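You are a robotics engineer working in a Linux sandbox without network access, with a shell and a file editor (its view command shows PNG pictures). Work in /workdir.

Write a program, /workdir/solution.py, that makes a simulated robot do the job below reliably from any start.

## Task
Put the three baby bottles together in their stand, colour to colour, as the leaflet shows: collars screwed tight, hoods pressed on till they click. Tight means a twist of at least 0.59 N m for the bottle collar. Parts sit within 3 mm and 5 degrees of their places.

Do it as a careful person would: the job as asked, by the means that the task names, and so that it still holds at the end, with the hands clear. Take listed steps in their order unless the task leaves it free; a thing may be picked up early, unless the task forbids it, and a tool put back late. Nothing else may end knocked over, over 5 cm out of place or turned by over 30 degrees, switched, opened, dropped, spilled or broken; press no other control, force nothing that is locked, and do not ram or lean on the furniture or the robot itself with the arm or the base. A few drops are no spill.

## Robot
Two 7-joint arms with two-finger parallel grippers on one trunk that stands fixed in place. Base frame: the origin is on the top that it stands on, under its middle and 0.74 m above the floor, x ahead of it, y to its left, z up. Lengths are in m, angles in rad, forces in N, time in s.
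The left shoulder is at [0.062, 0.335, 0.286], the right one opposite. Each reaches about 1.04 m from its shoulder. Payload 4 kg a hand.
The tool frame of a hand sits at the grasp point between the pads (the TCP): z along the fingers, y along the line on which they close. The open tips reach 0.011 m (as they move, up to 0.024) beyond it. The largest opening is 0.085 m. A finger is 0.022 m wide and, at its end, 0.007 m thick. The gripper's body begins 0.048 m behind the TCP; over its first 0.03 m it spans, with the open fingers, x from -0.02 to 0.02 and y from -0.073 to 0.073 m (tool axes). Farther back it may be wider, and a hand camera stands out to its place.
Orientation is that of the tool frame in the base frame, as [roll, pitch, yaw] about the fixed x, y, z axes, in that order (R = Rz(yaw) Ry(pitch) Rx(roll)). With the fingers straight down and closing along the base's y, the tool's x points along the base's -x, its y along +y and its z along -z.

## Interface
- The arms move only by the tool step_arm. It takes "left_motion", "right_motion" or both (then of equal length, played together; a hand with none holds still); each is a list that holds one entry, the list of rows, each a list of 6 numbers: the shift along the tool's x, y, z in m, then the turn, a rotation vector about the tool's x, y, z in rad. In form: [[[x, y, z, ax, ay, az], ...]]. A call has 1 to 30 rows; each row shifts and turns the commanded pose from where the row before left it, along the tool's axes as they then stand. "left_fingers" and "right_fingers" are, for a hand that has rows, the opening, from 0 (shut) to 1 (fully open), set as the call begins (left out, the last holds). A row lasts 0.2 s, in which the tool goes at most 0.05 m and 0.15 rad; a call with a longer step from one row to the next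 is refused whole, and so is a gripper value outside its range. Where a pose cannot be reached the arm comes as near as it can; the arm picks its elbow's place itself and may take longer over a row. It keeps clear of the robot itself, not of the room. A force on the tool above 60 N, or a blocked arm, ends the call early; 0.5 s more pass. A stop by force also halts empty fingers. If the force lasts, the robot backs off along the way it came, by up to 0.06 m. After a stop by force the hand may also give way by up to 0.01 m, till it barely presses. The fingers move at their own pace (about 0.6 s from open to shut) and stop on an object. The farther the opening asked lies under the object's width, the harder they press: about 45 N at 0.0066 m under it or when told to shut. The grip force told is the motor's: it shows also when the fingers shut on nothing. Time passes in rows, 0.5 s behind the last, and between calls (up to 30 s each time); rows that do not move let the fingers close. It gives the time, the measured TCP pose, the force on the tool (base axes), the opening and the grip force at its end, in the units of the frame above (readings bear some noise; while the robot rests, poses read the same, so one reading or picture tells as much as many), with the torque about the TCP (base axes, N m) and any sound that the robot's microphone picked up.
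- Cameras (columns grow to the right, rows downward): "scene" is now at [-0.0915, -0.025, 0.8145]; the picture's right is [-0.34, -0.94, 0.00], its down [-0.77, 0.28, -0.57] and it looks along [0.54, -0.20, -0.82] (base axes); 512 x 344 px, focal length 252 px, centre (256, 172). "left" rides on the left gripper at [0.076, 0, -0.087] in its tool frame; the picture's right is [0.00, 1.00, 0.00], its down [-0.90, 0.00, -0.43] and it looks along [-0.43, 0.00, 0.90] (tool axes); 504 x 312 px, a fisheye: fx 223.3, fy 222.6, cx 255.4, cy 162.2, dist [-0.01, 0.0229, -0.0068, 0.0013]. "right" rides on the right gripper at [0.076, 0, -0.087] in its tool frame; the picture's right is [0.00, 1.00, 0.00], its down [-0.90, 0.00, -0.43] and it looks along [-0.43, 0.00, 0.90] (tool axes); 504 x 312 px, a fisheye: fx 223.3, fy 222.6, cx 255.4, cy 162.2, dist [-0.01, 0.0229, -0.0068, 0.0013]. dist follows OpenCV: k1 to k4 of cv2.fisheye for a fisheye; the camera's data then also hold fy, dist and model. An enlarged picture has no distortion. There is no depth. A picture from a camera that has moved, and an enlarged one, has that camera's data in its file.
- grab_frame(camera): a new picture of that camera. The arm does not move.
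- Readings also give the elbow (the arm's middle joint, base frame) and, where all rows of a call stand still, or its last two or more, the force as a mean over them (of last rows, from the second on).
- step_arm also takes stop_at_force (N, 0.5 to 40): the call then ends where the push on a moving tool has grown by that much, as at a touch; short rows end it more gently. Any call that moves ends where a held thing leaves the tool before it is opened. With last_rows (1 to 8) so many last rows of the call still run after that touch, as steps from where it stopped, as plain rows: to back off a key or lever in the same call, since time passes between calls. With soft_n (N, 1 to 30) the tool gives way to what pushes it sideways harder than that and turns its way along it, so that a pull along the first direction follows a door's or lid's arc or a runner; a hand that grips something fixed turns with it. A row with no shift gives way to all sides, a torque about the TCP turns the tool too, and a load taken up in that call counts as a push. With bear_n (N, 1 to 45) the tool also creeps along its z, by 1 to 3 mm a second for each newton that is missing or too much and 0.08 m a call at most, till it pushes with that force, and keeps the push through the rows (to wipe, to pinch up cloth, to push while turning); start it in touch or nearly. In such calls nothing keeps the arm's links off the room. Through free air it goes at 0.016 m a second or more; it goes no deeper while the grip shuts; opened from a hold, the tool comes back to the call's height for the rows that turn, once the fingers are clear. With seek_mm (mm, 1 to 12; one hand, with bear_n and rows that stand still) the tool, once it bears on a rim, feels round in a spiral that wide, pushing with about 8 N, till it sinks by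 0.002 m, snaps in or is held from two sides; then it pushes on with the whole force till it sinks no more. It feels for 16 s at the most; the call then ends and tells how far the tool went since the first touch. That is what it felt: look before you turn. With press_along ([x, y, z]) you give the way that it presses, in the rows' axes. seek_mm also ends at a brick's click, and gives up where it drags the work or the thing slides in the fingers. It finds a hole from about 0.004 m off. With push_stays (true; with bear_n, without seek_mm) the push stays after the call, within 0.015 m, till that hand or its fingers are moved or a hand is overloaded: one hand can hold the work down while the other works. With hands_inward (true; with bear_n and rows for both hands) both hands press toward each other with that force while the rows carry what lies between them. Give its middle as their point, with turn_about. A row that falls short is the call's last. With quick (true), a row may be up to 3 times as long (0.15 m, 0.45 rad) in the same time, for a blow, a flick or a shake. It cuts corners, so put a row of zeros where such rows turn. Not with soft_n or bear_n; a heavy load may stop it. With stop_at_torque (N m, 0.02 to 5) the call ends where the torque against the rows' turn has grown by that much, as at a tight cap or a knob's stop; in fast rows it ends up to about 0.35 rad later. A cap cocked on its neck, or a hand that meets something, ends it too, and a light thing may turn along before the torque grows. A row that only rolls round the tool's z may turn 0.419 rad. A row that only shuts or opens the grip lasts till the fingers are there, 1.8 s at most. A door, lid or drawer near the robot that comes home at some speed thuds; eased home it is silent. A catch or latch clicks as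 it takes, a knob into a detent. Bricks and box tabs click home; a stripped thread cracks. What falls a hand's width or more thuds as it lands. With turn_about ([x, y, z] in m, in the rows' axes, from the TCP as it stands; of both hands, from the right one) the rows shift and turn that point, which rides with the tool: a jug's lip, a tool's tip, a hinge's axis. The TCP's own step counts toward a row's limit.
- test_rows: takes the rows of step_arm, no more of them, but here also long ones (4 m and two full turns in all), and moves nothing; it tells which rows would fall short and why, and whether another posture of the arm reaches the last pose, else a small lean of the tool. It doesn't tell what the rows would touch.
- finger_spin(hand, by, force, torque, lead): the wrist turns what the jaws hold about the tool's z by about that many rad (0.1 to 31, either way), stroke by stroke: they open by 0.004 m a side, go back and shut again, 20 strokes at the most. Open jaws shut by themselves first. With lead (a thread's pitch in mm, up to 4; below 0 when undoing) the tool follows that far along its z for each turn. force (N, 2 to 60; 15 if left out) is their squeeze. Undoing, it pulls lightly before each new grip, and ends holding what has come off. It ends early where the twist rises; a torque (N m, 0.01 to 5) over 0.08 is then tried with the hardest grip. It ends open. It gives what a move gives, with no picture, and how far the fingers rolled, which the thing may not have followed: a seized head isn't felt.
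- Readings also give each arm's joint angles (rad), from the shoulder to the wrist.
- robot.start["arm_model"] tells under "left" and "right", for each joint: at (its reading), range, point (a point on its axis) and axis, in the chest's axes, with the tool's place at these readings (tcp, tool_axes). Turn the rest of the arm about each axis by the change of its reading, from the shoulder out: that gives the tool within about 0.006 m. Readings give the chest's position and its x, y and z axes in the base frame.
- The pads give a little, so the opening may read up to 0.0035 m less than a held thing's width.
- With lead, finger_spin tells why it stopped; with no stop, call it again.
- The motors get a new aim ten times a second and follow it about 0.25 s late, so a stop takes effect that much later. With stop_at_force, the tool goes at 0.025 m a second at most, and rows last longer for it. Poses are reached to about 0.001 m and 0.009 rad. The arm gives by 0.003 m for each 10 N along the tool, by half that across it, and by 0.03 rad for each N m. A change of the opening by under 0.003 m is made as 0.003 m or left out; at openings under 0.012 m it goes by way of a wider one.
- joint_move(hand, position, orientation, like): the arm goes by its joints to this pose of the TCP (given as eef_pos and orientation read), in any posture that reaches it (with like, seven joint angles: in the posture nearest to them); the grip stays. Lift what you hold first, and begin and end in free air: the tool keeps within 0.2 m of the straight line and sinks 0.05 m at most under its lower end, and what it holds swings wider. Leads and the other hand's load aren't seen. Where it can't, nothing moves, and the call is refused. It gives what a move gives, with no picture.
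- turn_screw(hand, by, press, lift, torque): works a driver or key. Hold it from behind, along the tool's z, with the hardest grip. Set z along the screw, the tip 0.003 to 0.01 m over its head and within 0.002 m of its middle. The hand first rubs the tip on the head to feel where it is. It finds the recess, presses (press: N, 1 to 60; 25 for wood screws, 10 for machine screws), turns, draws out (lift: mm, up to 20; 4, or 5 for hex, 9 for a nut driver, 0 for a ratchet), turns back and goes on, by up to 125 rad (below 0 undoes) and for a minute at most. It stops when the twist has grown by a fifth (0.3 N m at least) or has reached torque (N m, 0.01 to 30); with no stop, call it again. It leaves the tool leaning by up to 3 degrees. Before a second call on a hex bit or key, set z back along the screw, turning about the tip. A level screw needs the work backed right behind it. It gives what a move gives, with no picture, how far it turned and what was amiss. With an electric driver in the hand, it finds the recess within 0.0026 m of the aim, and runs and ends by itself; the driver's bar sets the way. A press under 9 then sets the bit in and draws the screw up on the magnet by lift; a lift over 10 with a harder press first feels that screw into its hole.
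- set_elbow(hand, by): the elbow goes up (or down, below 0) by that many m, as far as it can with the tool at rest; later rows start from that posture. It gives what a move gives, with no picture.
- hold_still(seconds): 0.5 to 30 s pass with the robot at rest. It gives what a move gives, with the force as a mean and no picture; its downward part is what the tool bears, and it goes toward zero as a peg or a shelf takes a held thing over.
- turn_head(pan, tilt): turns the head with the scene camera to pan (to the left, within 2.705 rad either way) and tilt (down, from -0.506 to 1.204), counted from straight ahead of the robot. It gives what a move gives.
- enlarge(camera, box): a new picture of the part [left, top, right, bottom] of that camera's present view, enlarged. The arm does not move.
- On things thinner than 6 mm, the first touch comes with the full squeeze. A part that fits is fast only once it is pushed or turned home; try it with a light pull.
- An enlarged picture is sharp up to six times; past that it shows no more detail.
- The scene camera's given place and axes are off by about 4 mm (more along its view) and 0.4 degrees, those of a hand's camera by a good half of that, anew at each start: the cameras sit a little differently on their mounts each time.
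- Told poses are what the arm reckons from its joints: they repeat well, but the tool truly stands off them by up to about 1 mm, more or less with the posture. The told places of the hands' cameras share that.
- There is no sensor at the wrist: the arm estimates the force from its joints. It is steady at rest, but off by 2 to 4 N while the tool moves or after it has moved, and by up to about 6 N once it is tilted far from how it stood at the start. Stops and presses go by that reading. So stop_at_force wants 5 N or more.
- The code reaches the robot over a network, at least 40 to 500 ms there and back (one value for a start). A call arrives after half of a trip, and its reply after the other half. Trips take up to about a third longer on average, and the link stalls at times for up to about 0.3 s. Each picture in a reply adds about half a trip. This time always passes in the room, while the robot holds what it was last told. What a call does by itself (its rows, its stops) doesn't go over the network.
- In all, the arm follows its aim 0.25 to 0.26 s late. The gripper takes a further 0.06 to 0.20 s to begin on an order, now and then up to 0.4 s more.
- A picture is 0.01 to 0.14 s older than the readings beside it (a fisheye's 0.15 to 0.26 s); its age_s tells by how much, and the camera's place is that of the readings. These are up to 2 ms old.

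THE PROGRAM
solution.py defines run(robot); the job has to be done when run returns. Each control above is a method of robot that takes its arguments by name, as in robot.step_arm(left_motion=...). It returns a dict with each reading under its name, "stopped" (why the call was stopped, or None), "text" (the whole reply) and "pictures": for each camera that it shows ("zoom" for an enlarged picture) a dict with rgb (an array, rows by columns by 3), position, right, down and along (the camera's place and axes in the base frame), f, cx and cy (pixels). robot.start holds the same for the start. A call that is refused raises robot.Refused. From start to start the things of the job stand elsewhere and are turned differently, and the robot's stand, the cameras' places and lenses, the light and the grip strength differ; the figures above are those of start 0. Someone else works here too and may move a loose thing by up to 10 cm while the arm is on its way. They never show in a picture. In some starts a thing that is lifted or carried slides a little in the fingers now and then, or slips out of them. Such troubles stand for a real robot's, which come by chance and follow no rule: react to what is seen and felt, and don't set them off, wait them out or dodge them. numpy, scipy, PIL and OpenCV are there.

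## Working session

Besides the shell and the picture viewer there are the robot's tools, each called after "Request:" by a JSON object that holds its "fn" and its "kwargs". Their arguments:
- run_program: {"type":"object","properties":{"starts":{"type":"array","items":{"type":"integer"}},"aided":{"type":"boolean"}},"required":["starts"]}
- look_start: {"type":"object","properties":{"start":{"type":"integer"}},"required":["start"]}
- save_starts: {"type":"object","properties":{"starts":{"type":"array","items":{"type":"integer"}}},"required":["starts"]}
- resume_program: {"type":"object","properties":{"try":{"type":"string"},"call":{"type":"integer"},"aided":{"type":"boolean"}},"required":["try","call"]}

Start 0 reads:
t: 0.0
left_eef_pos: [0.5431, 0.0368, 0.303]
left_orientation: [-3.139, 0.002, -3.14]
left_wrist_force: [0.0, 0.0, 0.0]
left_ft_torque: [0.0, 0.0, 0.0]
left_gripper_width: 0.0851
left_finger_force: 0.0
left_joint angles: [0.393, 0.661, -0.337, 0.963, 0.206, 1.543, 2.473]
left_elbow: [0.3, 0.2371, 0.619]
right_eef_pos: [0.5099, -0.4306, 0.327]
right_orientation: [3.14, 0.0, -3.14]
right_wrist_force: [0.0, 0.0, 0.0]
right_ft_torque: [0.0, 0.0, 0.0]
right_gripper_width: 0.0851
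right_finger_force: 0.0
right_joint angles: [0.421, 0.494, 1.073, 1.368, -0.431, 1.525, -2.524]
right_elbow: [0.2501, -0.254, 0.654]
chest position: [0.0001, -0.0, 0.2859]
chest axes: [[1.0, -0.0004, 0.0], [0.0004, 1.0, 0.0], [0.0, 0.0, 1.0]]
head pan, tilt: [-0.351, 0.958]
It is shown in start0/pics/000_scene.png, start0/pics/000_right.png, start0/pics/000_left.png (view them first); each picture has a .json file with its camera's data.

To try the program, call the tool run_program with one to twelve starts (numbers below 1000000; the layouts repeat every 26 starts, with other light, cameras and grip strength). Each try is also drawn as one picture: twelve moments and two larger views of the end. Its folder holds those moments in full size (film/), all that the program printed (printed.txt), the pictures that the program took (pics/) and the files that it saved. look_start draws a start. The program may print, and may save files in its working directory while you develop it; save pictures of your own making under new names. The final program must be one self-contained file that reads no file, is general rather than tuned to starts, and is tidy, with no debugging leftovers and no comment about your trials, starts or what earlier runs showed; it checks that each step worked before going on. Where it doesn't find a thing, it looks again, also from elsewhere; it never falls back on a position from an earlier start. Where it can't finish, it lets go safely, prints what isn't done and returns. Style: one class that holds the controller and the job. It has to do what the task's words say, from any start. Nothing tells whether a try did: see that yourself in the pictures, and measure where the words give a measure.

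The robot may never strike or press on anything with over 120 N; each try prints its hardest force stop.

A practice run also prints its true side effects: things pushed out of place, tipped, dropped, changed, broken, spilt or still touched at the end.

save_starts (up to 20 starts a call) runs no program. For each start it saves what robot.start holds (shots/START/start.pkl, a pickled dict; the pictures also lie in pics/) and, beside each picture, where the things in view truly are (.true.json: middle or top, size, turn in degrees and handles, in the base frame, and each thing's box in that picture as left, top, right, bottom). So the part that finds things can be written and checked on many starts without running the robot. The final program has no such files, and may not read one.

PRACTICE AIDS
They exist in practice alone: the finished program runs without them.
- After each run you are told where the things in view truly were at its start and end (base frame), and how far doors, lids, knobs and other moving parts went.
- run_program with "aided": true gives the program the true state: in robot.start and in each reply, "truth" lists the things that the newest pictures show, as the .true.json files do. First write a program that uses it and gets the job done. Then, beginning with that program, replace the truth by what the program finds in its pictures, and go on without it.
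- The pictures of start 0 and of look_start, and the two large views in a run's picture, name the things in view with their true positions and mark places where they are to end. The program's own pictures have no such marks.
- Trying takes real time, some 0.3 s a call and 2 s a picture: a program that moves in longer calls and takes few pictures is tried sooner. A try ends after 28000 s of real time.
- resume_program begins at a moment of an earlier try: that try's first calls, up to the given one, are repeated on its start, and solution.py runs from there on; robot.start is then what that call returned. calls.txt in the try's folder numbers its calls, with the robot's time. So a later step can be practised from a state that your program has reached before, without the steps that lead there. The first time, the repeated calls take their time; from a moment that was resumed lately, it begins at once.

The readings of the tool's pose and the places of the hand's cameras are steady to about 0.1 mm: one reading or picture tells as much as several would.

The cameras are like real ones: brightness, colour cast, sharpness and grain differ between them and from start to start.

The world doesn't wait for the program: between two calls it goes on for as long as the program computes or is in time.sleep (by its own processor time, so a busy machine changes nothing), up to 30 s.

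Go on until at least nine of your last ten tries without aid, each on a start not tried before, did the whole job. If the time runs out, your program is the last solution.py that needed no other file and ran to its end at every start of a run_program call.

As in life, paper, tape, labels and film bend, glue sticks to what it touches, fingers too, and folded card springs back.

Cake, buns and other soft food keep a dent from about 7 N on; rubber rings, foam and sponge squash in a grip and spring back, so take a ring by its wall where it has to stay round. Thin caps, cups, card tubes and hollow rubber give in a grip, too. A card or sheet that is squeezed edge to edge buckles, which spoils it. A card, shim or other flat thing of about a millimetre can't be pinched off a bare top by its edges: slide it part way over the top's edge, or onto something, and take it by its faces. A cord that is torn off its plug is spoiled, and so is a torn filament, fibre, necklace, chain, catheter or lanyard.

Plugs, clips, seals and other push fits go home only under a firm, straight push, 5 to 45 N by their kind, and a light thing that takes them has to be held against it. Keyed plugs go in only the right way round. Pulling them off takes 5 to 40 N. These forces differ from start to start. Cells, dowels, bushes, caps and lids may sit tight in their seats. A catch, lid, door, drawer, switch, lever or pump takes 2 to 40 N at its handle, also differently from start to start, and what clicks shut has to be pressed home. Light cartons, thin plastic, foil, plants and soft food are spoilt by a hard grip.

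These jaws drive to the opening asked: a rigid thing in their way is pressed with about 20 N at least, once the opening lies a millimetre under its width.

```bash
cd /workdir; ls -laR . | head -50; cat start0/pics/*.json; nproc; python3 -c "import cv2, scipy, numpy; print(cv2.__version__, scipy.__version__, numpy.__version__)"; python3 --version
```

```text
.:
total 16
drwxr-xr-x  4 agent agent 4096 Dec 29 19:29 .
drwxr-xr-x 22 root  root  4096 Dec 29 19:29 ..
drwxr-xr-x  2 agent agent 4096 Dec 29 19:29 pics
drwxr-xr-x  3 agent agent 4096 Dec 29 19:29 start0

./pics:
total 8
drwxr-xr-x 2 agent agent 4096 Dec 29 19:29 .
drwxr-xr-x 4 agent agent 4096 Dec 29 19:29 ..

./start0:
total 12
drwxr-xr-x 3 agent agent 4096 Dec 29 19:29 .
drwxr-xr-x 4 agent agent 4096 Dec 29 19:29 ..
drwxr-xr-x 2 agent agent 4096 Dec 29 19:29 pics

./start0/pics:
total 756
drwxr-xr-x 2 agent agent   4096 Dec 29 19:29 .
drwxr-xr-x 3 agent agent   4096 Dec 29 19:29 ..
-rw-r--r-- 1 agent agent    270 Jan  1  1970 000_left.json
-rw-r--r-- 1 agent agent 265087 Jan  1  1970 000_left.png
-rw-r--r-- 1 agent agent    271 Jan  1  1970 000_right.json
-rw-r--r-- 1 agent agent 208210 Jan  1  1970 000_right.png
-rw-r--r-- 1 agent agent    199 Jan  1  1970 000_scene.json
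-rw-r--r-- 1 agent agent 275799 Jan  1  1970 000_scene.png
{"position": [0.4668, 0.0369, 0.3889], "right": [-0.0002, 1.0, -0.0004], "down": [0.901, 0.0004, 0.4338], "along": [0.4338, -0.0003, -0.901], "f": 223.3, "cx": 255.4, "cy": 162.2, "fy": 222.6, "dist": [-0.01, 0.0229, -0.0068, 0.0013], "model": "fisheye", "age_s": 0.222}{"position": [0.4315, -0.4309, 0.4128], "right": [-0.0004, 1.0, 0.0021], "down": [0.9016, -0.0006, 0.4326], "along": [0.4326, 0.002, -0.9016], "f": 223.3, "cx": 255.4, "cy": 162.2, "fy": 222.6, "dist": [-0.01, 0.0229, -0.0068, 0.0013], "model": "fisheye", "age_s": 0.217}{"position": [-0.0915, -0.025, 0.8145], "right": [-0.3438, -0.939, 0.0], "down": [-0.7687, 0.2814, -0.5743], "along": [0.5393, -0.1974, -0.8186], "f": 251.7, "cx": 256.0, "cy": 172.0, "age_s": 0.022}2
4.12.0 1.16.1 2.3.5
Python 3.13.15
```

View /workdir/start0/pics/000_scene.png

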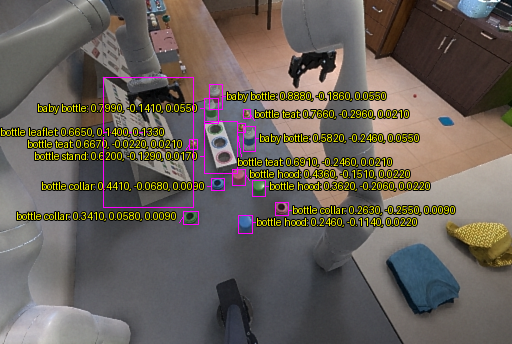

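View /workdir/start0/pics/000_right.png

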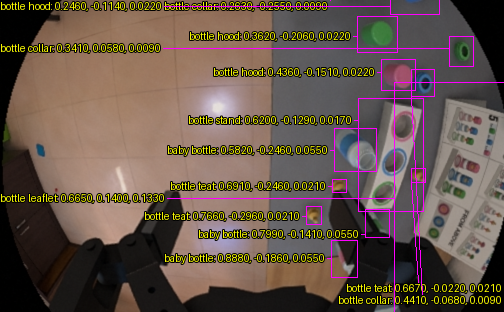

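View /workdir/start0/pics/000_left.png

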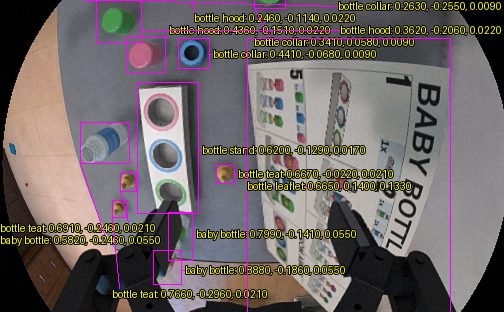

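Request:
{"fn": "save_starts", "kwargs": {"starts": [0,1,2,3,4,5,6,7,8,9,10,11,12]}}

```text
shots/0: start.pkl, pics/000_scene.true.json, pics/000_right.true.json, pics/000_left.true.json
shots/1: start.pkl, pics/000_scene.true.json, pics/000_right.true.json, pics/000_left.true.json
shots/2: start.pkl, pics/000_scene.true.json, pics/000_right.true.json, pics/000_left.true.json
shots/3: start.pkl, pics/000_scene.true.json, pics/000_right.true.json, pics/000_left.true.json
shots/4: start.pkl, pics/000_scene.true.json, pics/000_right.true.json, pics/000_left.true.json
shots/5: start.pkl, pics/000_scene.true.json, pics/000_right.true.json, pics/000_left.true.json
shots/6: start.pkl, pics/000_scene.true.json, pics/000_right.true.json, pics/000_left.true.json
shots/7: start.pkl, pics/000_scene.true.json, pics/000_right.true.json, pics/000_left.true.json
shots/8: start.pkl, pics/000_scene.true.json, pics/000_right.true.json, pics/000_left.true.json
shots/9: start.pkl, pics/000_scene.true.json, pics/000_right.true.json, pics/000_left.true.json
shots/10: start.pkl, pics/000_scene.true.json, pics/000_right.true.json, pics/000_left.true.json
shots/11: start.pkl, pics/000_scene.true.json, pics/000_right.true.json, pics/000_left.true.json
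shots/12: start.pkl, pics/000_scene.true.json, pics/000_right.true.json, pics/000_left.true.json
```

Request:
{"fn": "save_starts", "kwargs": {"starts": [13,14,15,16,17,18,19,20,21,22,23,24,25]}}

```text
shots/13: start.pkl, pics/000_scene.true.json, pics/000_right.true.json, pics/000_left.true.json
shots/14: start.pkl, pics/000_scene.true.json, pics/000_right.true.json, pics/000_left.true.json
shots/15: start.pkl, pics/000_scene.true.json, pics/000_right.true.json, pics/000_left.true.json
shots/16: start.pkl, pics/000_scene.true.json, pics/000_right.true.json, pics/000_left.true.json
shots/17: start.pkl, pics/000_scene.true.json, pics/000_right.true.json, pics/000_left.true.json
shots/18: start.pkl, pics/000_scene.true.json, pics/000_right.true.json, pics/000_left.true.json
shots/19: start.pkl, pics/000_scene.true.json, pics/000_right.true.json, pics/000_left.true.json
shots/20: start.pkl, pics/000_scene.true.json, pics/000_right.true.json, pics/000_left.true.json
shots/21: start.pkl, pics/000_scene.true.json, pics/000_right.true.json, pics/000_left.true.json
shots/22: start.pkl, pics/000_scene.true.json, pics/000_right.true.json, pics/000_left.true.json
shots/23: start.pkl, pics/000_scene.true.json, pics/000_right.true.json, pics/000_left.true.json
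shots/24: start.pkl, pics/000_scene.true.json, pics/000_right.true.json, pics/000_left.true.json
shots/25: start.pkl, pics/000_scene.true.json, pics/000_right.true.json, pics/000_left.true.json
```

```bash
cd /workdir; cat shots/0/pics/000_scene.true.json; echo; python3 -c "
import pickle
d=pickle.load(open('shots/0/start.pkl','rb'))
for k,v in d.items():
    if k=='pictures':
        for c,p in v.items():
            print(c,{a:(b if a!='rgb' else b.shape) for a,b in p.items()})
    else: print(k,v)
"; ls -R shots/0
```

```text
{"time_s": 0.0, "things": [{"name": "bottle stand", "centre": [0.62, -0.129, 0.017], "size": [0.25, 0.08, 0.034], "yaw": -2.0, "tilt": 0, "foot_top_z": [0.0, 0.034], "box": [204, 121, 237, 173]}, {"name": "baby bottle", "centre": [0.888, -0.186, 0.055], "size": [0.05, 0.05, 0.109], "yaw": -145.0, "tilt": 0, "foot_top_z": [0.0, 0.109], "box": [209, 84, 222, 109]}, {"name": "bottle teat", "centre": [0.691, -0.246, 0.021], "size": [0.034, 0.034, 0.041], "yaw": -16.0, "tilt": 0, "foot_top_z": [0.0, 0.041], "box": [237, 123, 245, 132]}, {"name": "baby bottle", "centre": [0.582, -0.246, 0.055], "size": [0.05, 0.05, 0.109], "yaw": -159.0, "tilt": 0, "foot_top_z": [0.0, 0.109], "box": [243, 126, 255, 151]}, {"name": "bottle teat", "centre": [0.667, -0.022, 0.021], "size": [0.034, 0.034, 0.041], "yaw": -94.0, "tilt": 0, "foot_top_z": [0.0, 0.041], "box": [189, 139, 197, 149]}, {"name": "baby bottle", "centre": [0.799, -0.141, 0.055], "size": [0.05, 0.05, 0.109], "yaw": 64.0, "tilt": 0, "foot_top_z": [0.0, 0.109], "box": [204, 98, 218, 123]}, {"name": "bottle teat", "centre": [0.766, -0.296, 0.021], "size": [0.034, 0.034, 0.041], "yaw": 157.0, "tilt": 0, "foot_top_z": [0.0, 0.041], "box": [243, 109, 250, 118]}, {"name": "bottle collar", "centre": [0.263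, -0.255, 0.009], "size": [0.046, 0.046, 0.017], "yaw": -45.0, "tilt": 0, "foot_top_z": [0.0, 0.017], "box": [275, 202, 288, 215]}, {"name": "bottle hood", "centre": [0.436, -0.151, 0.022], "size": [0.046, 0.046, 0.044], "yaw": 85.0, "tilt": 0, "foot_top_z": [0.0, 0.044], "box": [232, 169, 245, 185]}, {"name": "bottle collar", "centre": [0.441, -0.068, 0.009], "size": [0.046, 0.046, 0.017], "yaw": 20.0, "tilt": 0, "foot_top_z": [0.0, 0.017], "box": [211, 178, 224, 190]}, {"name": "bottle hood", "centre": [0.246, -0.114, 0.022], "size": [0.046, 0.046, 0.044], "yaw": -140.0, "tilt": 0, "foot_top_z": [0.0, 0.044], "box": [238, 215, 252, 233]}, {"name": "bottle collar", "centre": [0.341, 0.058, 0.009], "size": [0.046, 0.046, 0.017], "yaw": -179.0, "tilt": 0, "foot_top_z": [0.0, 0.017], "box": [183, 211, 198, 224]}, {"name": "bottle hood", "centre": [0.362, -0.206, 0.022], "size": [0.046, 0.046, 0.044], "yaw": 56.0, "tilt": 0, "foot_top_z": [0.0, 0.044], "box": [252, 180, 265, 196]}, {"name": "bottle leaflet", "centre": [0.665, 0.14, 0.133], "size": [0.42, 0.193, 0.265], "yaw": 6.0, "tilt": 0, "foot_top_z": [0.0, 0.265], "box": [103, 77, 193, 207]}]}
stopped None
text t: 0.0
left_eef_pos: [0.5431, 0.0368, 0.303]
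left_orientation: [-3.139, 0.002, -3.14]
left_wrist_force: [0.0, 0.0, 0.0]
left_ft_torque: [0.0, 0.0, 0.0]
left_gripper_width: 0.0851
left_finger_force: 0.0
left_joint angles: [0.393, 0.661, -0.337, 0.963, 0.206, 1.543, 2.473]
left_elbow: [0.3, 0.2371, 0.619]
right_eef_pos: [0.5099, -0.4306, 0.327]
right_orientation: [3.14, 0.0, -3.14]
right_wrist_force: [0.0, 0.0, 0.0]
right_ft_torque: [0.0, 0.0, 0.0]
right_gripper_width: 0.0851
right_finger_force: 0.0
right_joint angles: [0.421, 0.494, 1.073, 1.368, -0.431, 1.525, -2.524]
right_elbow: [0.2501, -0.254, 0.654]
chest position: [0.0001, -0.0, 0.2859]
chest axes: [[1.0, -0.0004, 0.0], [0.0004, 1.0, 0.0], [0.0, 0.0, 1.0]]
head pan, tilt: [-0.351, 0.958]
t 0.0
left_eef_pos [0.5431, 0.0368, 0.303]
left_orientation [-3.139, 0.002, -3.14]
left_wrist_force [0.0, 0.0, 0.0]
left_ft_torque [0.0, 0.0, 0.0]
left_gripper_width 0.0851
left_finger_force 0.0
left_joint angles [0.393, 0.661, -0.337, 0.963, 0.206, 1.543, 2.473]
left_elbow [0.3, 0.2371, 0.619]
right_eef_pos [0.5099, -0.4306, 0.327]
right_orientation [3.14, 0.0, -3.14]
right_wrist_force [0.0, 0.0, 0.0]
right_ft_torque [0.0, 0.0, 0.0]
right_gripper_width 0.0851
right_finger_force 0.0
right_joint angles [0.421, 0.494, 1.073, 1.368, -0.431, 1.525, -2.524]
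right_elbow [0.2501, -0.254, 0.654]
chest position [0.0001, -0.0, 0.2859]
chest axes [[1.0, -0.0004, 0.0], [0.0004, 1.0, 0.0], [0.0, 0.0, 1.0]]
head pan, tilt [-0.351, 0.958]
scene {'position': array([-0.0915, -0.025 ,  0.8145]), 'right': array([-0.3438, -0.939 ,  0.    ]), 'down': array([-0.7687,  0.2814, -0.5743]), 'along': array([ 0.5393, -0.1974, -0.8186]), 'f': 251.7, 'cx': 256.0, 'cy': 172.0, 'age_s': 0.022, 'rgb': (344, 512, 3)}
right {'position': array([ 0.4315, -0.4309,  0.4128]), 'right': array([-4.0e-04,  1.0e+00,  2.1e-03]), 'down': array([ 9.016e-01, -6.000e-04,  4.326e-01]), 'along': array([ 0.4326,  0.002 , -0.9016]), 'f': 223.3, 'cx': 255.4, 'cy': 162.2, 'fy': 222.6, 'dist': array([-0.01  ,  0.0229, -0.0068,  0.0013]), 'model': 'fisheye', 'age_s': 0.217, 'rgb': (312, 504, 3)}
left {'position': array([0.4668, 0.0369, 0.3889]), 'right': array([-2.e-04,  1.e+00, -4.e-04]), 'down': array([9.010e-01, 4.000e-04, 4.338e-01]), 'along': array([ 4.338e-01, -3.000e-04, -9.010e-01]), 'f': 223.3, 'cx': 255.4, 'cy': 162.2, 'fy': 222.6, 'dist': array([-0.01  ,  0.0229, -0.0068,  0.0013]), 'model': 'fisheye', 'age_s': 0.222, 'rgb': (312, 504, 3)}
arm_model {'left': {'at': [0.39235, 0.66148, -0.33685, 0.9629, 0.20508, 1.54305, 2.47313], 'range': [[-3.05433, 3.05433], [-2.19911, 2.19911], [-3.05433, 3.05433], [0.03491, 2.53073], [-3.05433, 3.05433], [-2.04204, 2.04204], [-3.05433, 3.05433]], 'point': [[0.06, 0.33, -0.1283], [0.0621, 0.335, 0.0], [0.1839, 0.2915, 0.166], [0.2995, 0.2371, 0.3333], [0.4594, 0.1033, 0.3293], [0.5425, 0.0376, 0.3266], [0.5427, 0.0373, 0.1592]], 'axis': [[0.0, 0.0, -1.0], [0.3823, 0.924, 0.0], [0.5677, -0.2348, 0.789], [0.6018, 0.7724, -0.203], [0.7854, -0.6185, -0.0254], [0.6187, 0.7856, 0.0006], [0.0023, -0.001, -1.0]], 'slides': [False, False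, False, False, False, False, False], 'tcp': [0.543, 0.0372, 0.0172], 'tool_axes': [[-1.0, -0.0013, -0.0023], [-0.0013, 1.0, -0.0011], [0.0023, -0.001, -1.0]]}, 'right': {'at': [0.4215, 0.49375, 1.0725, 1.36886, -0.4311, 1.52542, -2.52305], 'range': [[-3.05433, 3.05433], [-2.19911, 2.19911], [-3.05433, 3.05433], [0.03491, 2.53073], [-3.05433, 3.05433], [-2.04204, 2.04204], [-3.05433, 3.05433]], 'point': [[0.06, -0.33, -0.1283], [0.0622, -0.3349, 0.0], [0.1558, -0.2999, 0.1853], [0.25, -0.2543, 0.3679], [0.4232, -0.37, 0.3558], [0.5096, -0.431, 0.351], [0.5098, -0.4307, 0.1835]], 'axis': [[0.0, 0.0, 1.0], [-0.4091, 0.9125, 0.0], [-0.4325, -0.1939, -0.8805], [0.5103, 0.7525, -0.4164], [-0.815, 0.5777, 0.0453], [0.5784, 0.8158, 0.0012], [-0.0008, -0.0009, 1.0]], 'slides': [False, False, False, False, False, False, False], 'tcp': [0.5099, -0.4306, 0.0415], 'tool_axes': [[-1.0, -0.0018, -0.0008], [-0.0018, 1.0, 0.0009], [0.0008, 0.0009, -1.0]]}}
shots/0:
pics
start.pkl

shots/0/pics:
000_left.json
000_left.png
000_left.true.json
000_right.json
000_right.png
000_right.true.json
000_scene.json
000_scene.png
000_scene.true.json
```

```bash
cd /workdir; cat > tools_sheet.py <<'E'
import pickle, cv2, numpy as np, sys, json
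ims=[]
for s in range(26):
    d=pickle.load(open(f'shots/{s}/start.pkl','rb'))
    im=d['pictures']['scene']['rgb'][:,:,::-1].copy()
    cv2.putText(im,str(s),(5,25),0,0.8,(0,255,255),2)
    ims.append(im)
    print(s,d['left_eef_pos'],d['left_orientation'],d['right_eef_pos'],d['right_orientation'],d['head pan, tilt'],d['pictures']['scene']['position'], d['pictures']['scene']['f'], d['chest position'])
ims.append(np.zeros_like(ims[0]))
for k in range(3):
    cv2.imwrite(f'pics/sheet{k}.png',np.vstack([np.hstack(ims[k*9+r*3:k*9+r*3+3]) for r in range(3)]))
E
python3 tools_sheet.py
```

```text
0 [0.5431, 0.0368, 0.303] [-3.139, 0.002, -3.14] [0.5099, -0.4306, 0.327] [3.14, 0.0, -3.14] [-0.351, 0.958] [-0.0915 -0.025   0.8145] 251.7 [0.0001, -0.0, 0.2859]
1 [0.3622, 0.1016, 0.3544] [3.141, 0.0, 3.141] [0.4705, -0.2719, 0.2597] [-3.14, 0.0, 3.141] [-0.019, 1.136] [-0.0989 -0.0011  0.8025] 192.0 [-0.0001, -0.0001, 0.2857]
2 [0.4533, 0.4362, 0.2539] [-3.14, 0.002, 3.139] [0.376, 0.0143, 0.2596] [3.142, 0.0, -3.141] [0.504, 1.028] [-0.1     0.033   0.8095] 252.8 [0.0001, -0.0001, 0.286]
3 [0.4575, 0.0448, 0.2703] [-3.141, 0.0, -3.14] [0.4603, -0.2888, 0.3328] [-3.141, 0.0, 3.142] [0.157, 1.1] [-0.0972  0.0099  0.8048] 229.8 [-0.0, -0.0001, 0.2858]
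4 [0.3762, 0.0094, 0.2768] [-3.14, 0.002, 3.14] [0.4537, -0.4228, 0.2916] [-3.139, 0.002, 3.142] [-0.421, 0.791] [-0.0852 -0.0334  0.8275] 216.5 [-0.0001, -0.0, 0.2857]
5 [0.4155, 0.5249, 0.3373] [-3.142, 0.0, -3.142] [0.3747, 0.0361, 0.3067] [3.142, 0.0, 3.142] [0.572, 0.953] [-0.0985  0.0397  0.8149] 203.5 [-0.0002, 0.0002, 0.2857]
6 [0.4173, 0.1927, 0.3351] [-3.142, 0.0, 3.141] [0.4952, -0.224, 0.2897] [3.14, 0.002, 3.141] [-0.051, 1.201] [-0.1037 -0.0029  0.7988] 237.5 [0.0001, -0.0001, 0.2858]
7 [0.4456, 0.5107, 0.3409] [3.141, 0.002, 3.141] [0.3756, 0.0244, 0.2804] [-3.141, 0.0, 3.14] [0.576, 1.166] [-0.1106  0.0321  0.8008] 198.5 [-0.0001, -0.0, 0.2859]
8 [0.3687, 0.0739, 0.3282] [-3.14, 0.0, 3.141] [0.4387, -0.3215, 0.3115] [-3.138, -0.002, -3.138] [-0.552, 0.991] [-0.0996 -0.0371  0.8121] 231.2 [0.0, 0.0, 0.286]
9 [0.4161, 0.1961, 0.3311] [3.141, 0.0, -3.14] [0.4437, -0.1175, 0.3133] [3.141, 0.0, 3.141] [-0.035, 1.148] [-0.0998 -0.0021  0.8018] 245.4 [-0.0001, 0.0001, 0.2858]
10 [0.439, 0.1364, 0.2576] [-3.142, 0.0, 3.142] [0.4498, -0.3055, 0.3249] [-3.142, 0.0, 3.14] [-0.155, 0.958] [-0.088  -0.0112  0.8145] 258.7 [-0.0, 0.0, 0.2857]
11 [0.4539, -0.0745, 0.3568] [3.141, 0.0, 3.141] [0.386, -0.5882, 0.3132] [3.141, 0.002, 3.141] [-0.3, 1.159] [-0.1031 -0.0176  0.8012] 266.2 [-0.0001, -0.0001, 0.2858]
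12 [0.3702, 0.0696, 0.3561] [-3.138, 0.0, 3.142] [0.4714, -0.2706, 0.3209] [3.14, 0.002, 3.14] [-0.532, 0.99] [-0.0989 -0.036   0.8123] 230.1 [-0.0001, -0.0001, 0.2859]
13 [0.5424, -0.0266, 0.2866] [3.142, 0.0, -3.14] [0.4775, -0.3887, 0.2506] [3.141, 0.0, -3.14] [-0.049, 1.204] [-0.104  -0.0028  0.7986] 213.8 [0.0, 0.0, 0.2858]
14 [0.4506, 0.0919, 0.2687] [3.141, 0.0, 3.141] [0.4446, -0.3126, 0.2721] [-3.141, 0.002, 3.14] [-0.162, 0.942] [-0.0872 -0.0118  0.8157] 259.1 [0.0001, -0.0001, 0.2859]
15 [0.4363, 0.6133, 0.2503] [-3.142, 0.002, -3.14] [0.3719, 0.0568, 0.3433] [-3.141, 0.0, 3.141] [0.609, 0.822] [-0.094  0.046  0.825] 227.6 [-0.0, 0.0001, 0.2857]
16 [0.3754, -0.0137, 0.2605] [3.142, -0.002, -3.136] [0.3951, -0.5859, 0.2977] [3.141, 0.0, 3.141] [-0.831, 0.902] [-0.1087 -0.0563  0.8187] 247.3 [0.0001, -0.0002, 0.2857]
17 [0.5375, -0.0831, 0.3188] [-3.141, 0.002, 3.142] [0.3966, -0.4455, 0.3437] [3.14, 0.0, -3.141] [-0.831, 0.812] [-0.1054 -0.0598  0.8258] 208.8 [-0.0001, -0.0001, 0.286]
18 [0.4077, 0.6323, 0.2833] [3.141, 0.0, 3.141] [0.3757, 0.008, 0.3308] [3.141, 0.0, 3.141] [0.787, 0.873] [-0.1051  0.0552  0.821 ] 191.3 [0.0001, -0.0002, 0.2857]
19 [0.5441, -0.0042, 0.3019] [3.141, 0.002, -3.141] [0.4641, -0.4868, 0.2724] [3.142, 0.002, -3.141] [-0.719, 0.946] [-0.1046 -0.0485  0.8154] 201.8 [-0.0001, 0.0001, 0.2858]
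20 [0.4846, 0.5757, 0.2716] [-3.142, 0.0, -3.141] [0.3767, 0.0079, 0.3303] [3.141, 0.002, 3.142] [0.26, 0.951] [-0.089   0.0189  0.8149] 200.0 [0.0, -0.0001, 0.2857]
21 [0.4244, 0.1772, 0.3344] [3.141, 0.0, 3.141] [0.4989, -0.2151, 0.2515] [-3.142, 0.0, -3.14] [-0.129, 1.084] [-0.0958 -0.0084  0.8058] 247.4 [0.0, 0.0, 0.2858]
22 [0.3755, 0.0263, 0.2726] [-3.14, 0.0, 3.141] [0.3606, -0.2856, 0.3412] [-3.14, 0.002, -3.14] [-0.433, 1.035] [-0.0983 -0.0286  0.8091] 228.6 [-0.0001, 0.0001, 0.2857]
23 [0.5412, 0.0412, 0.3045] [3.141, 0.0, 3.138] [0.4557, -0.3994, 0.2582] [-3.142, 0.0, -3.138] [-0.262, 0.991] [-0.0915 -0.0183  0.8122] 204.4 [-0.0, -0.0, 0.2856]
24 [0.5404, -0.0552, 0.3335] [-3.141, 0.0, 3.141] [0.4307, -0.6158, 0.2531] [3.142, -0.003, -3.14] [-0.337, 1.22] [-0.1082 -0.0182  0.7977] 263.4 [-0.0002, -0.0002, 0.2858]
25 [0.5354, 0.0935, 0.283] [-3.142, 0.0, 3.141] [0.5428, -0.3828, 0.2647] [-3.141, 0.0, 3.142] [-0.339, 0.96] [-0.0913 -0.0242  0.8144] 252.6 [0.0, -0.0001, 0.2857]
```

View /workdir/pics/sheet0.png

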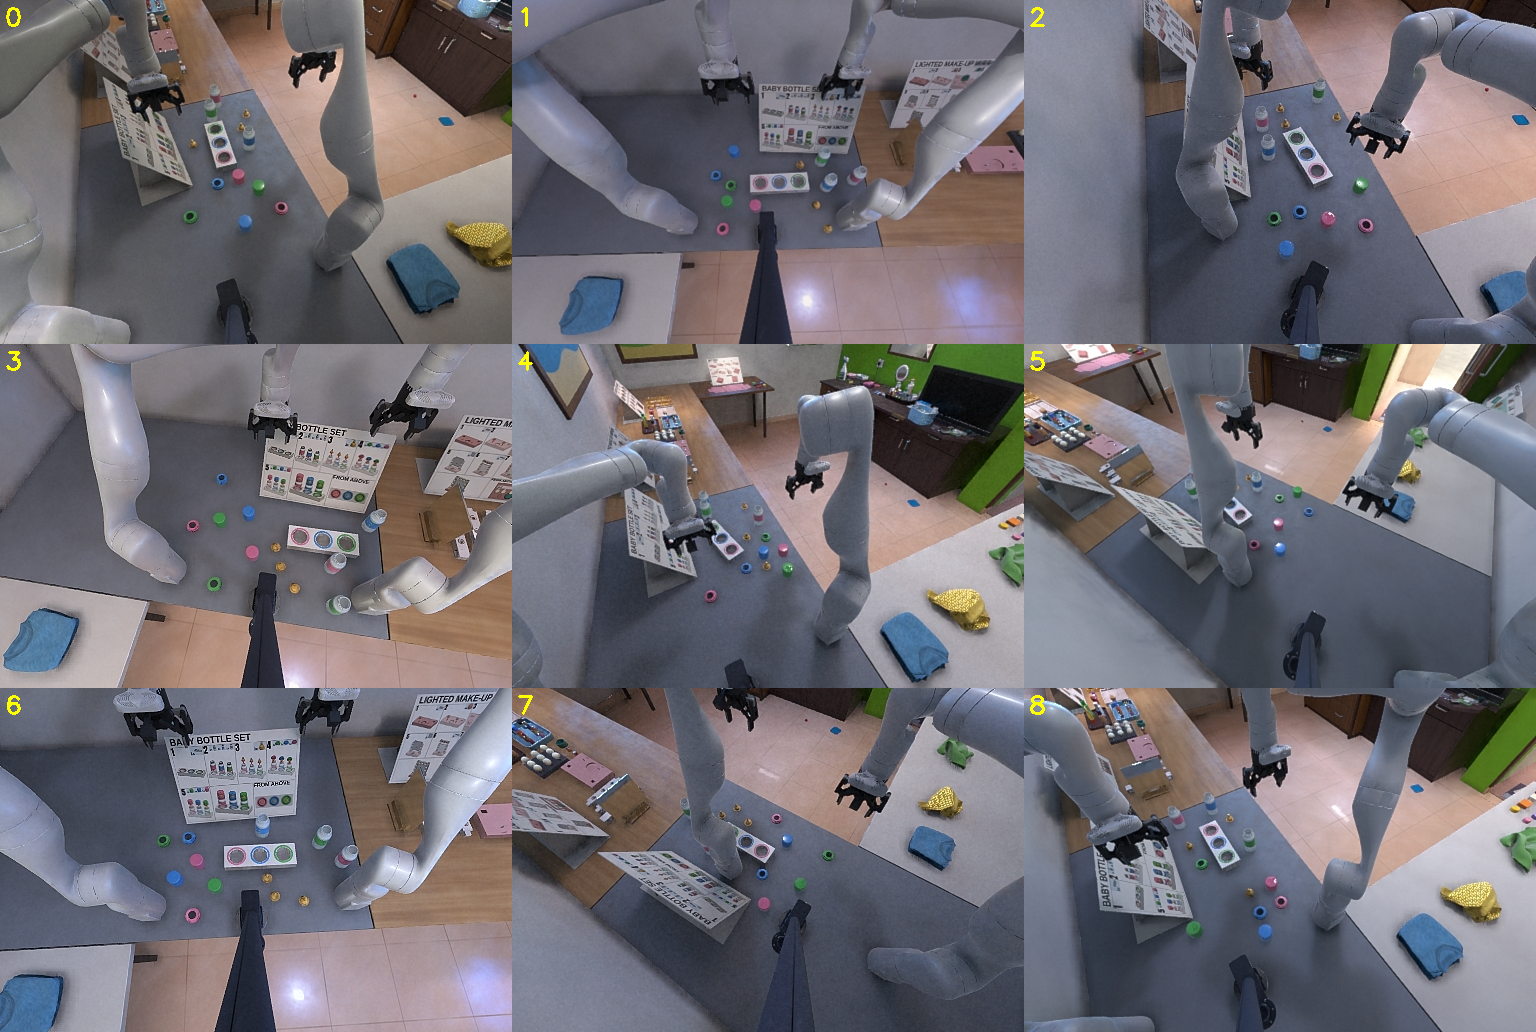

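```bash
cd /workdir; cat > tools_map.py <<'E'
import pickle, cv2, numpy as np, sys, json
ims=[]
for s in range(26):
    th={}
    for c in ['scene','left','right']:
        for t in json.load(open(f'shots/{s}/pics/000_{c}.true.json'))['things']:
            th[(t['name'],tuple(t['centre']))]=t
    im=np.full((260,380,3),255,np.uint8)
    P=lambda x,y:(int(190-y*220),int(245-x*220))
    cv2.circle(im,P(0,0),6,(0,0,0),-1)
    for y in (.335,-.335):
        cv2.circle(im,P(.062,y),8,(128,128,128),2)
        cv2.circle(im,P(.062,y),int(.9*220),(200,200,200),1)
    n={}
    for t in th.values():
        x,y,z=t['centre']; n[t['name']]=n.get(t['name'],0)+1
        col={'baby bottle':(255,0,0),'bottle teat':(0,160,255),'bottle collar':(0,160,0),'bottle hood':(255,0,255)}.get(t['name'])
        if col: cv2.circle(im,P(x,y),int(t['size'][0]*110),col,-1)
        else:
            a=np.radians(t['yaw']);R=np.array([[np.cos(a),-np.sin(a)],[np.sin(a),np.cos(a)]])
            pts=[P(*(np.array([x,y])+R@(np.array(k)*t['size'][:2]/2))) for k in [(1,1),(1,-1),(-1,-1),(-1,1)]]
            cv2.polylines(im,[np.array(pts)],True,(0,0,0) if 'stand' in t['name'] else (0,0,255),1)
    cv2.putText(im,str(s),(5,25),0,0.8,(0,0,0),2); cv2.rectangle(im,(0,0),(379,259),(0,0,0))
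    print(s,n, set((t['name'],tuple(t['size']),t['tilt']) for t in th.values() if t['name'] in ('bottle leaflet','bottle stand') or t['tilt']))
    ims.append(im)
ims+= [np.zeros_like(ims[0])]*2
cv2.imwrite('pics/map.png',np.vstack([np.hstack(ims[r*4:r*4+4]) for r in range(7)]))
E
python3 tools_map.py
```

```text
0 {'bottle stand': 1, 'baby bottle': 3, 'bottle teat': 3, 'bottle collar': 3, 'bottle hood': 3, 'bottle leaflet': 1} {('bottle leaflet', (0.42, 0.193, 0.265), 0), ('bottle stand', (0.25, 0.08, 0.034), 0)}
1 {'bottle stand': 1, 'baby bottle': 3, 'bottle teat': 3, 'bottle collar': 3, 'bottle hood': 3, 'bottle leaflet': 1, 'mirror pane': 1} {('bottle leaflet', (0.42, 0.193, 0.265), 0), ('mirror pane', (0.169, 0.005, 0.169), 1), ('bottle stand', (0.25, 0.08, 0.034), 0)}
2 {'bottle stand': 1, 'baby bottle': 3, 'bottle teat': 3, 'bottle collar': 3, 'bottle hood': 3, 'bottle leaflet': 1, 'mirror pane': 1} {('bottle leaflet', (0.42, 0.193, 0.265), 0), ('mirror pane', (0.169, 0.005, 0.169), 1), ('bottle stand', (0.25, 0.08, 0.034), 0)}
3 {'bottle stand': 1, 'baby bottle': 3, 'bottle teat': 3, 'bottle collar': 3, 'bottle hood': 3, 'bottle leaflet': 1, 'mirror pane': 1} {('bottle leaflet', (0.42, 0.193, 0.265), 0), ('mirror pane', (0.169, 0.005, 0.169), 1), ('bottle stand', (0.25, 0.08, 0.034), 0)}
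4 {'bottle stand': 1, 'baby bottle': 3, 'bottle teat': 3, 'bottle collar': 3, 'bottle hood': 3, 'bottle leaflet': 1} {('bottle leaflet', (0.42, 0.193, 0.265), 0), ('bottle stand', (0.25, 0.08, 0.034), 0)}
5 {'bottle stand': 1, 'baby bottle': 3, 'bottle teat': 3, 'bottle collar': 3, 'bottle hood': 3} {('bottle stand', (0.25, 0.08, 0.034), 0)}
6 {'bottle stand': 1, 'baby bottle': 3, 'bottle teat': 3, 'bottle collar': 3, 'bottle hood': 3, 'bottle leaflet': 1, 'mirror pane': 1} {('bottle leaflet', (0.42, 0.193, 0.265), 0), ('mirror pane', (0.169, 0.005, 0.169), 1), ('bottle stand', (0.25, 0.08, 0.034), 0)}
7 {'bottle stand': 1, 'baby bottle': 3, 'bottle teat': 3, 'bottle collar': 3, 'bottle hood': 3} {('bottle stand', (0.25, 0.08, 0.034), 0)}
8 {'bottle stand': 1, 'baby bottle': 3, 'bottle teat': 3, 'bottle collar': 3, 'bottle hood': 3, 'bottle leaflet': 1} {('bottle leaflet', (0.42, 0.193, 0.265), 0), ('bottle stand', (0.25, 0.08, 0.034), 0)}
9 {'bottle stand': 1, 'baby bottle': 3, 'bottle teat': 3, 'bottle collar': 3, 'bottle hood': 3, 'bottle leaflet': 1} {('bottle leaflet', (0.42, 0.193, 0.265), 0), ('bottle stand', (0.25, 0.08, 0.034), 0)}
10 {'bottle stand': 1, 'baby bottle': 3, 'bottle teat': 3, 'bottle collar': 3, 'bottle hood': 3, 'bottle leaflet': 1} {('bottle leaflet', (0.42, 0.193, 0.265), 0), ('bottle stand', (0.25, 0.08, 0.034), 0)}
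11 {'bottle stand': 1, 'baby bottle': 3, 'bottle teat': 3, 'bottle collar': 3, 'bottle hood': 3, 'bottle leaflet': 1} {('bottle leaflet', (0.42, 0.193, 0.265), 0), ('bottle stand', (0.25, 0.08, 0.034), 0)}
12 {'bottle stand': 1, 'baby bottle': 3, 'bottle teat': 3, 'bottle collar': 3, 'bottle hood': 3, 'bottle leaflet': 1} {('bottle leaflet', (0.42, 0.193, 0.265), 0), ('bottle stand', (0.25, 0.08, 0.034), 0)}
13 {'bottle stand': 1, 'baby bottle': 3, 'bottle teat': 3, 'bottle collar': 3, 'bottle hood': 3, 'bottle leaflet': 1, 'mirror pane': 1, 'slotted block': 1} {('bottle leaflet', (0.42, 0.193, 0.265), 0), ('mirror pane', (0.169, 0.005, 0.169), 1), ('bottle stand', (0.25, 0.08, 0.034), 0)}
14 {'bottle stand': 1, 'baby bottle': 3, 'bottle teat': 3, 'bottle collar': 3, 'bottle hood': 3, 'bottle leaflet': 1} {('bottle leaflet', (0.42, 0.193, 0.265), 0), ('bottle stand', (0.25, 0.08, 0.034), 0)}
15 {'bottle stand': 1, 'baby bottle': 3, 'bottle teat': 3, 'bottle collar': 3, 'bottle hood': 3, 'bottle leaflet': 1} {('bottle leaflet', (0.42, 0.193, 0.265), 0), ('bottle stand', (0.25, 0.08, 0.034), 0)}
16 {'bottle stand': 1, 'baby bottle': 3, 'bottle teat': 3, 'bottle collar': 3, 'bottle hood': 3, 'bottle leaflet': 1} {('bottle leaflet', (0.42, 0.193, 0.265), 0), ('bottle stand', (0.25, 0.08, 0.034), 0)}
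17 {'bottle stand': 1, 'baby bottle': 3, 'bottle teat': 3, 'bottle collar': 3, 'bottle hood': 3, 'bottle leaflet': 1} {('bottle leaflet', (0.42, 0.193, 0.265), 0), ('bottle stand', (0.25, 0.08, 0.034), 0)}
18 {'bottle stand': 1, 'baby bottle': 3, 'bottle teat': 3, 'bottle collar': 3, 'bottle hood': 3, 'bottle leaflet': 1} {('bottle leaflet', (0.42, 0.193, 0.265), 0), ('bottle stand', (0.25, 0.08, 0.034), 0)}
19 {'bottle stand': 1, 'baby bottle': 3, 'bottle teat': 3, 'bottle collar': 3, 'bottle hood': 3, 'bottle leaflet': 1} {('bottle leaflet', (0.42, 0.193, 0.265), 0), ('bottle stand', (0.25, 0.08, 0.034), 0)}
20 {'bottle stand': 1, 'baby bottle': 3, 'bottle teat': 3, 'bottle collar': 3, 'bottle hood': 3, 'bottle leaflet': 1} {('bottle leaflet', (0.42, 0.193, 0.265), 0), ('bottle stand', (0.25, 0.08, 0.034), 0)}
21 {'bottle stand': 1, 'baby bottle': 3, 'bottle teat': 3, 'bottle collar': 3, 'bottle hood': 3, 'bottle leaflet': 1, 'mirror pane': 1} {('bottle leaflet', (0.42, 0.193, 0.265), 0), ('mirror pane', (0.169, 0.005, 0.169), 1), ('bottle stand', (0.25, 0.08, 0.034), 0)}
22 {'bottle stand': 1, 'baby bottle': 3, 'bottle teat': 3, 'bottle collar': 3, 'bottle hood': 3, 'bottle leaflet': 1} {('bottle leaflet', (0.42, 0.193, 0.265), 0), ('bottle stand', (0.25, 0.08, 0.034), 0)}
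23 {'bottle stand': 1, 'baby bottle': 3, 'bottle teat': 3, 'bottle collar': 3, 'bottle hood': 3, 'bottle leaflet': 1} {('bottle leaflet', (0.42, 0.193, 0.265), 0), ('bottle stand', (0.25, 0.08, 0.034), 0)}
24 {'bottle stand': 1, 'baby bottle': 3, 'bottle teat': 3, 'bottle collar': 3, 'bottle hood': 3, 'mirror pane': 1, 'slotted block': 1, 'bottle leaflet': 1} {('bottle leaflet', (0.42, 0.193, 0.265), 0), ('mirror pane', (0.169, 0.005, 0.169), 1), ('bottle stand', (0.25, 0.08, 0.034), 0)}
25 {'bottle stand': 1, 'baby bottle': 3, 'bottle teat': 3, 'bottle collar': 3, 'bottle hood': 3, 'bottle leaflet': 1} {('bottle leaflet', (0.42, 0.193, 0.265), 0), ('bottle stand', (0.25, 0.08, 0.034), 0)}
```

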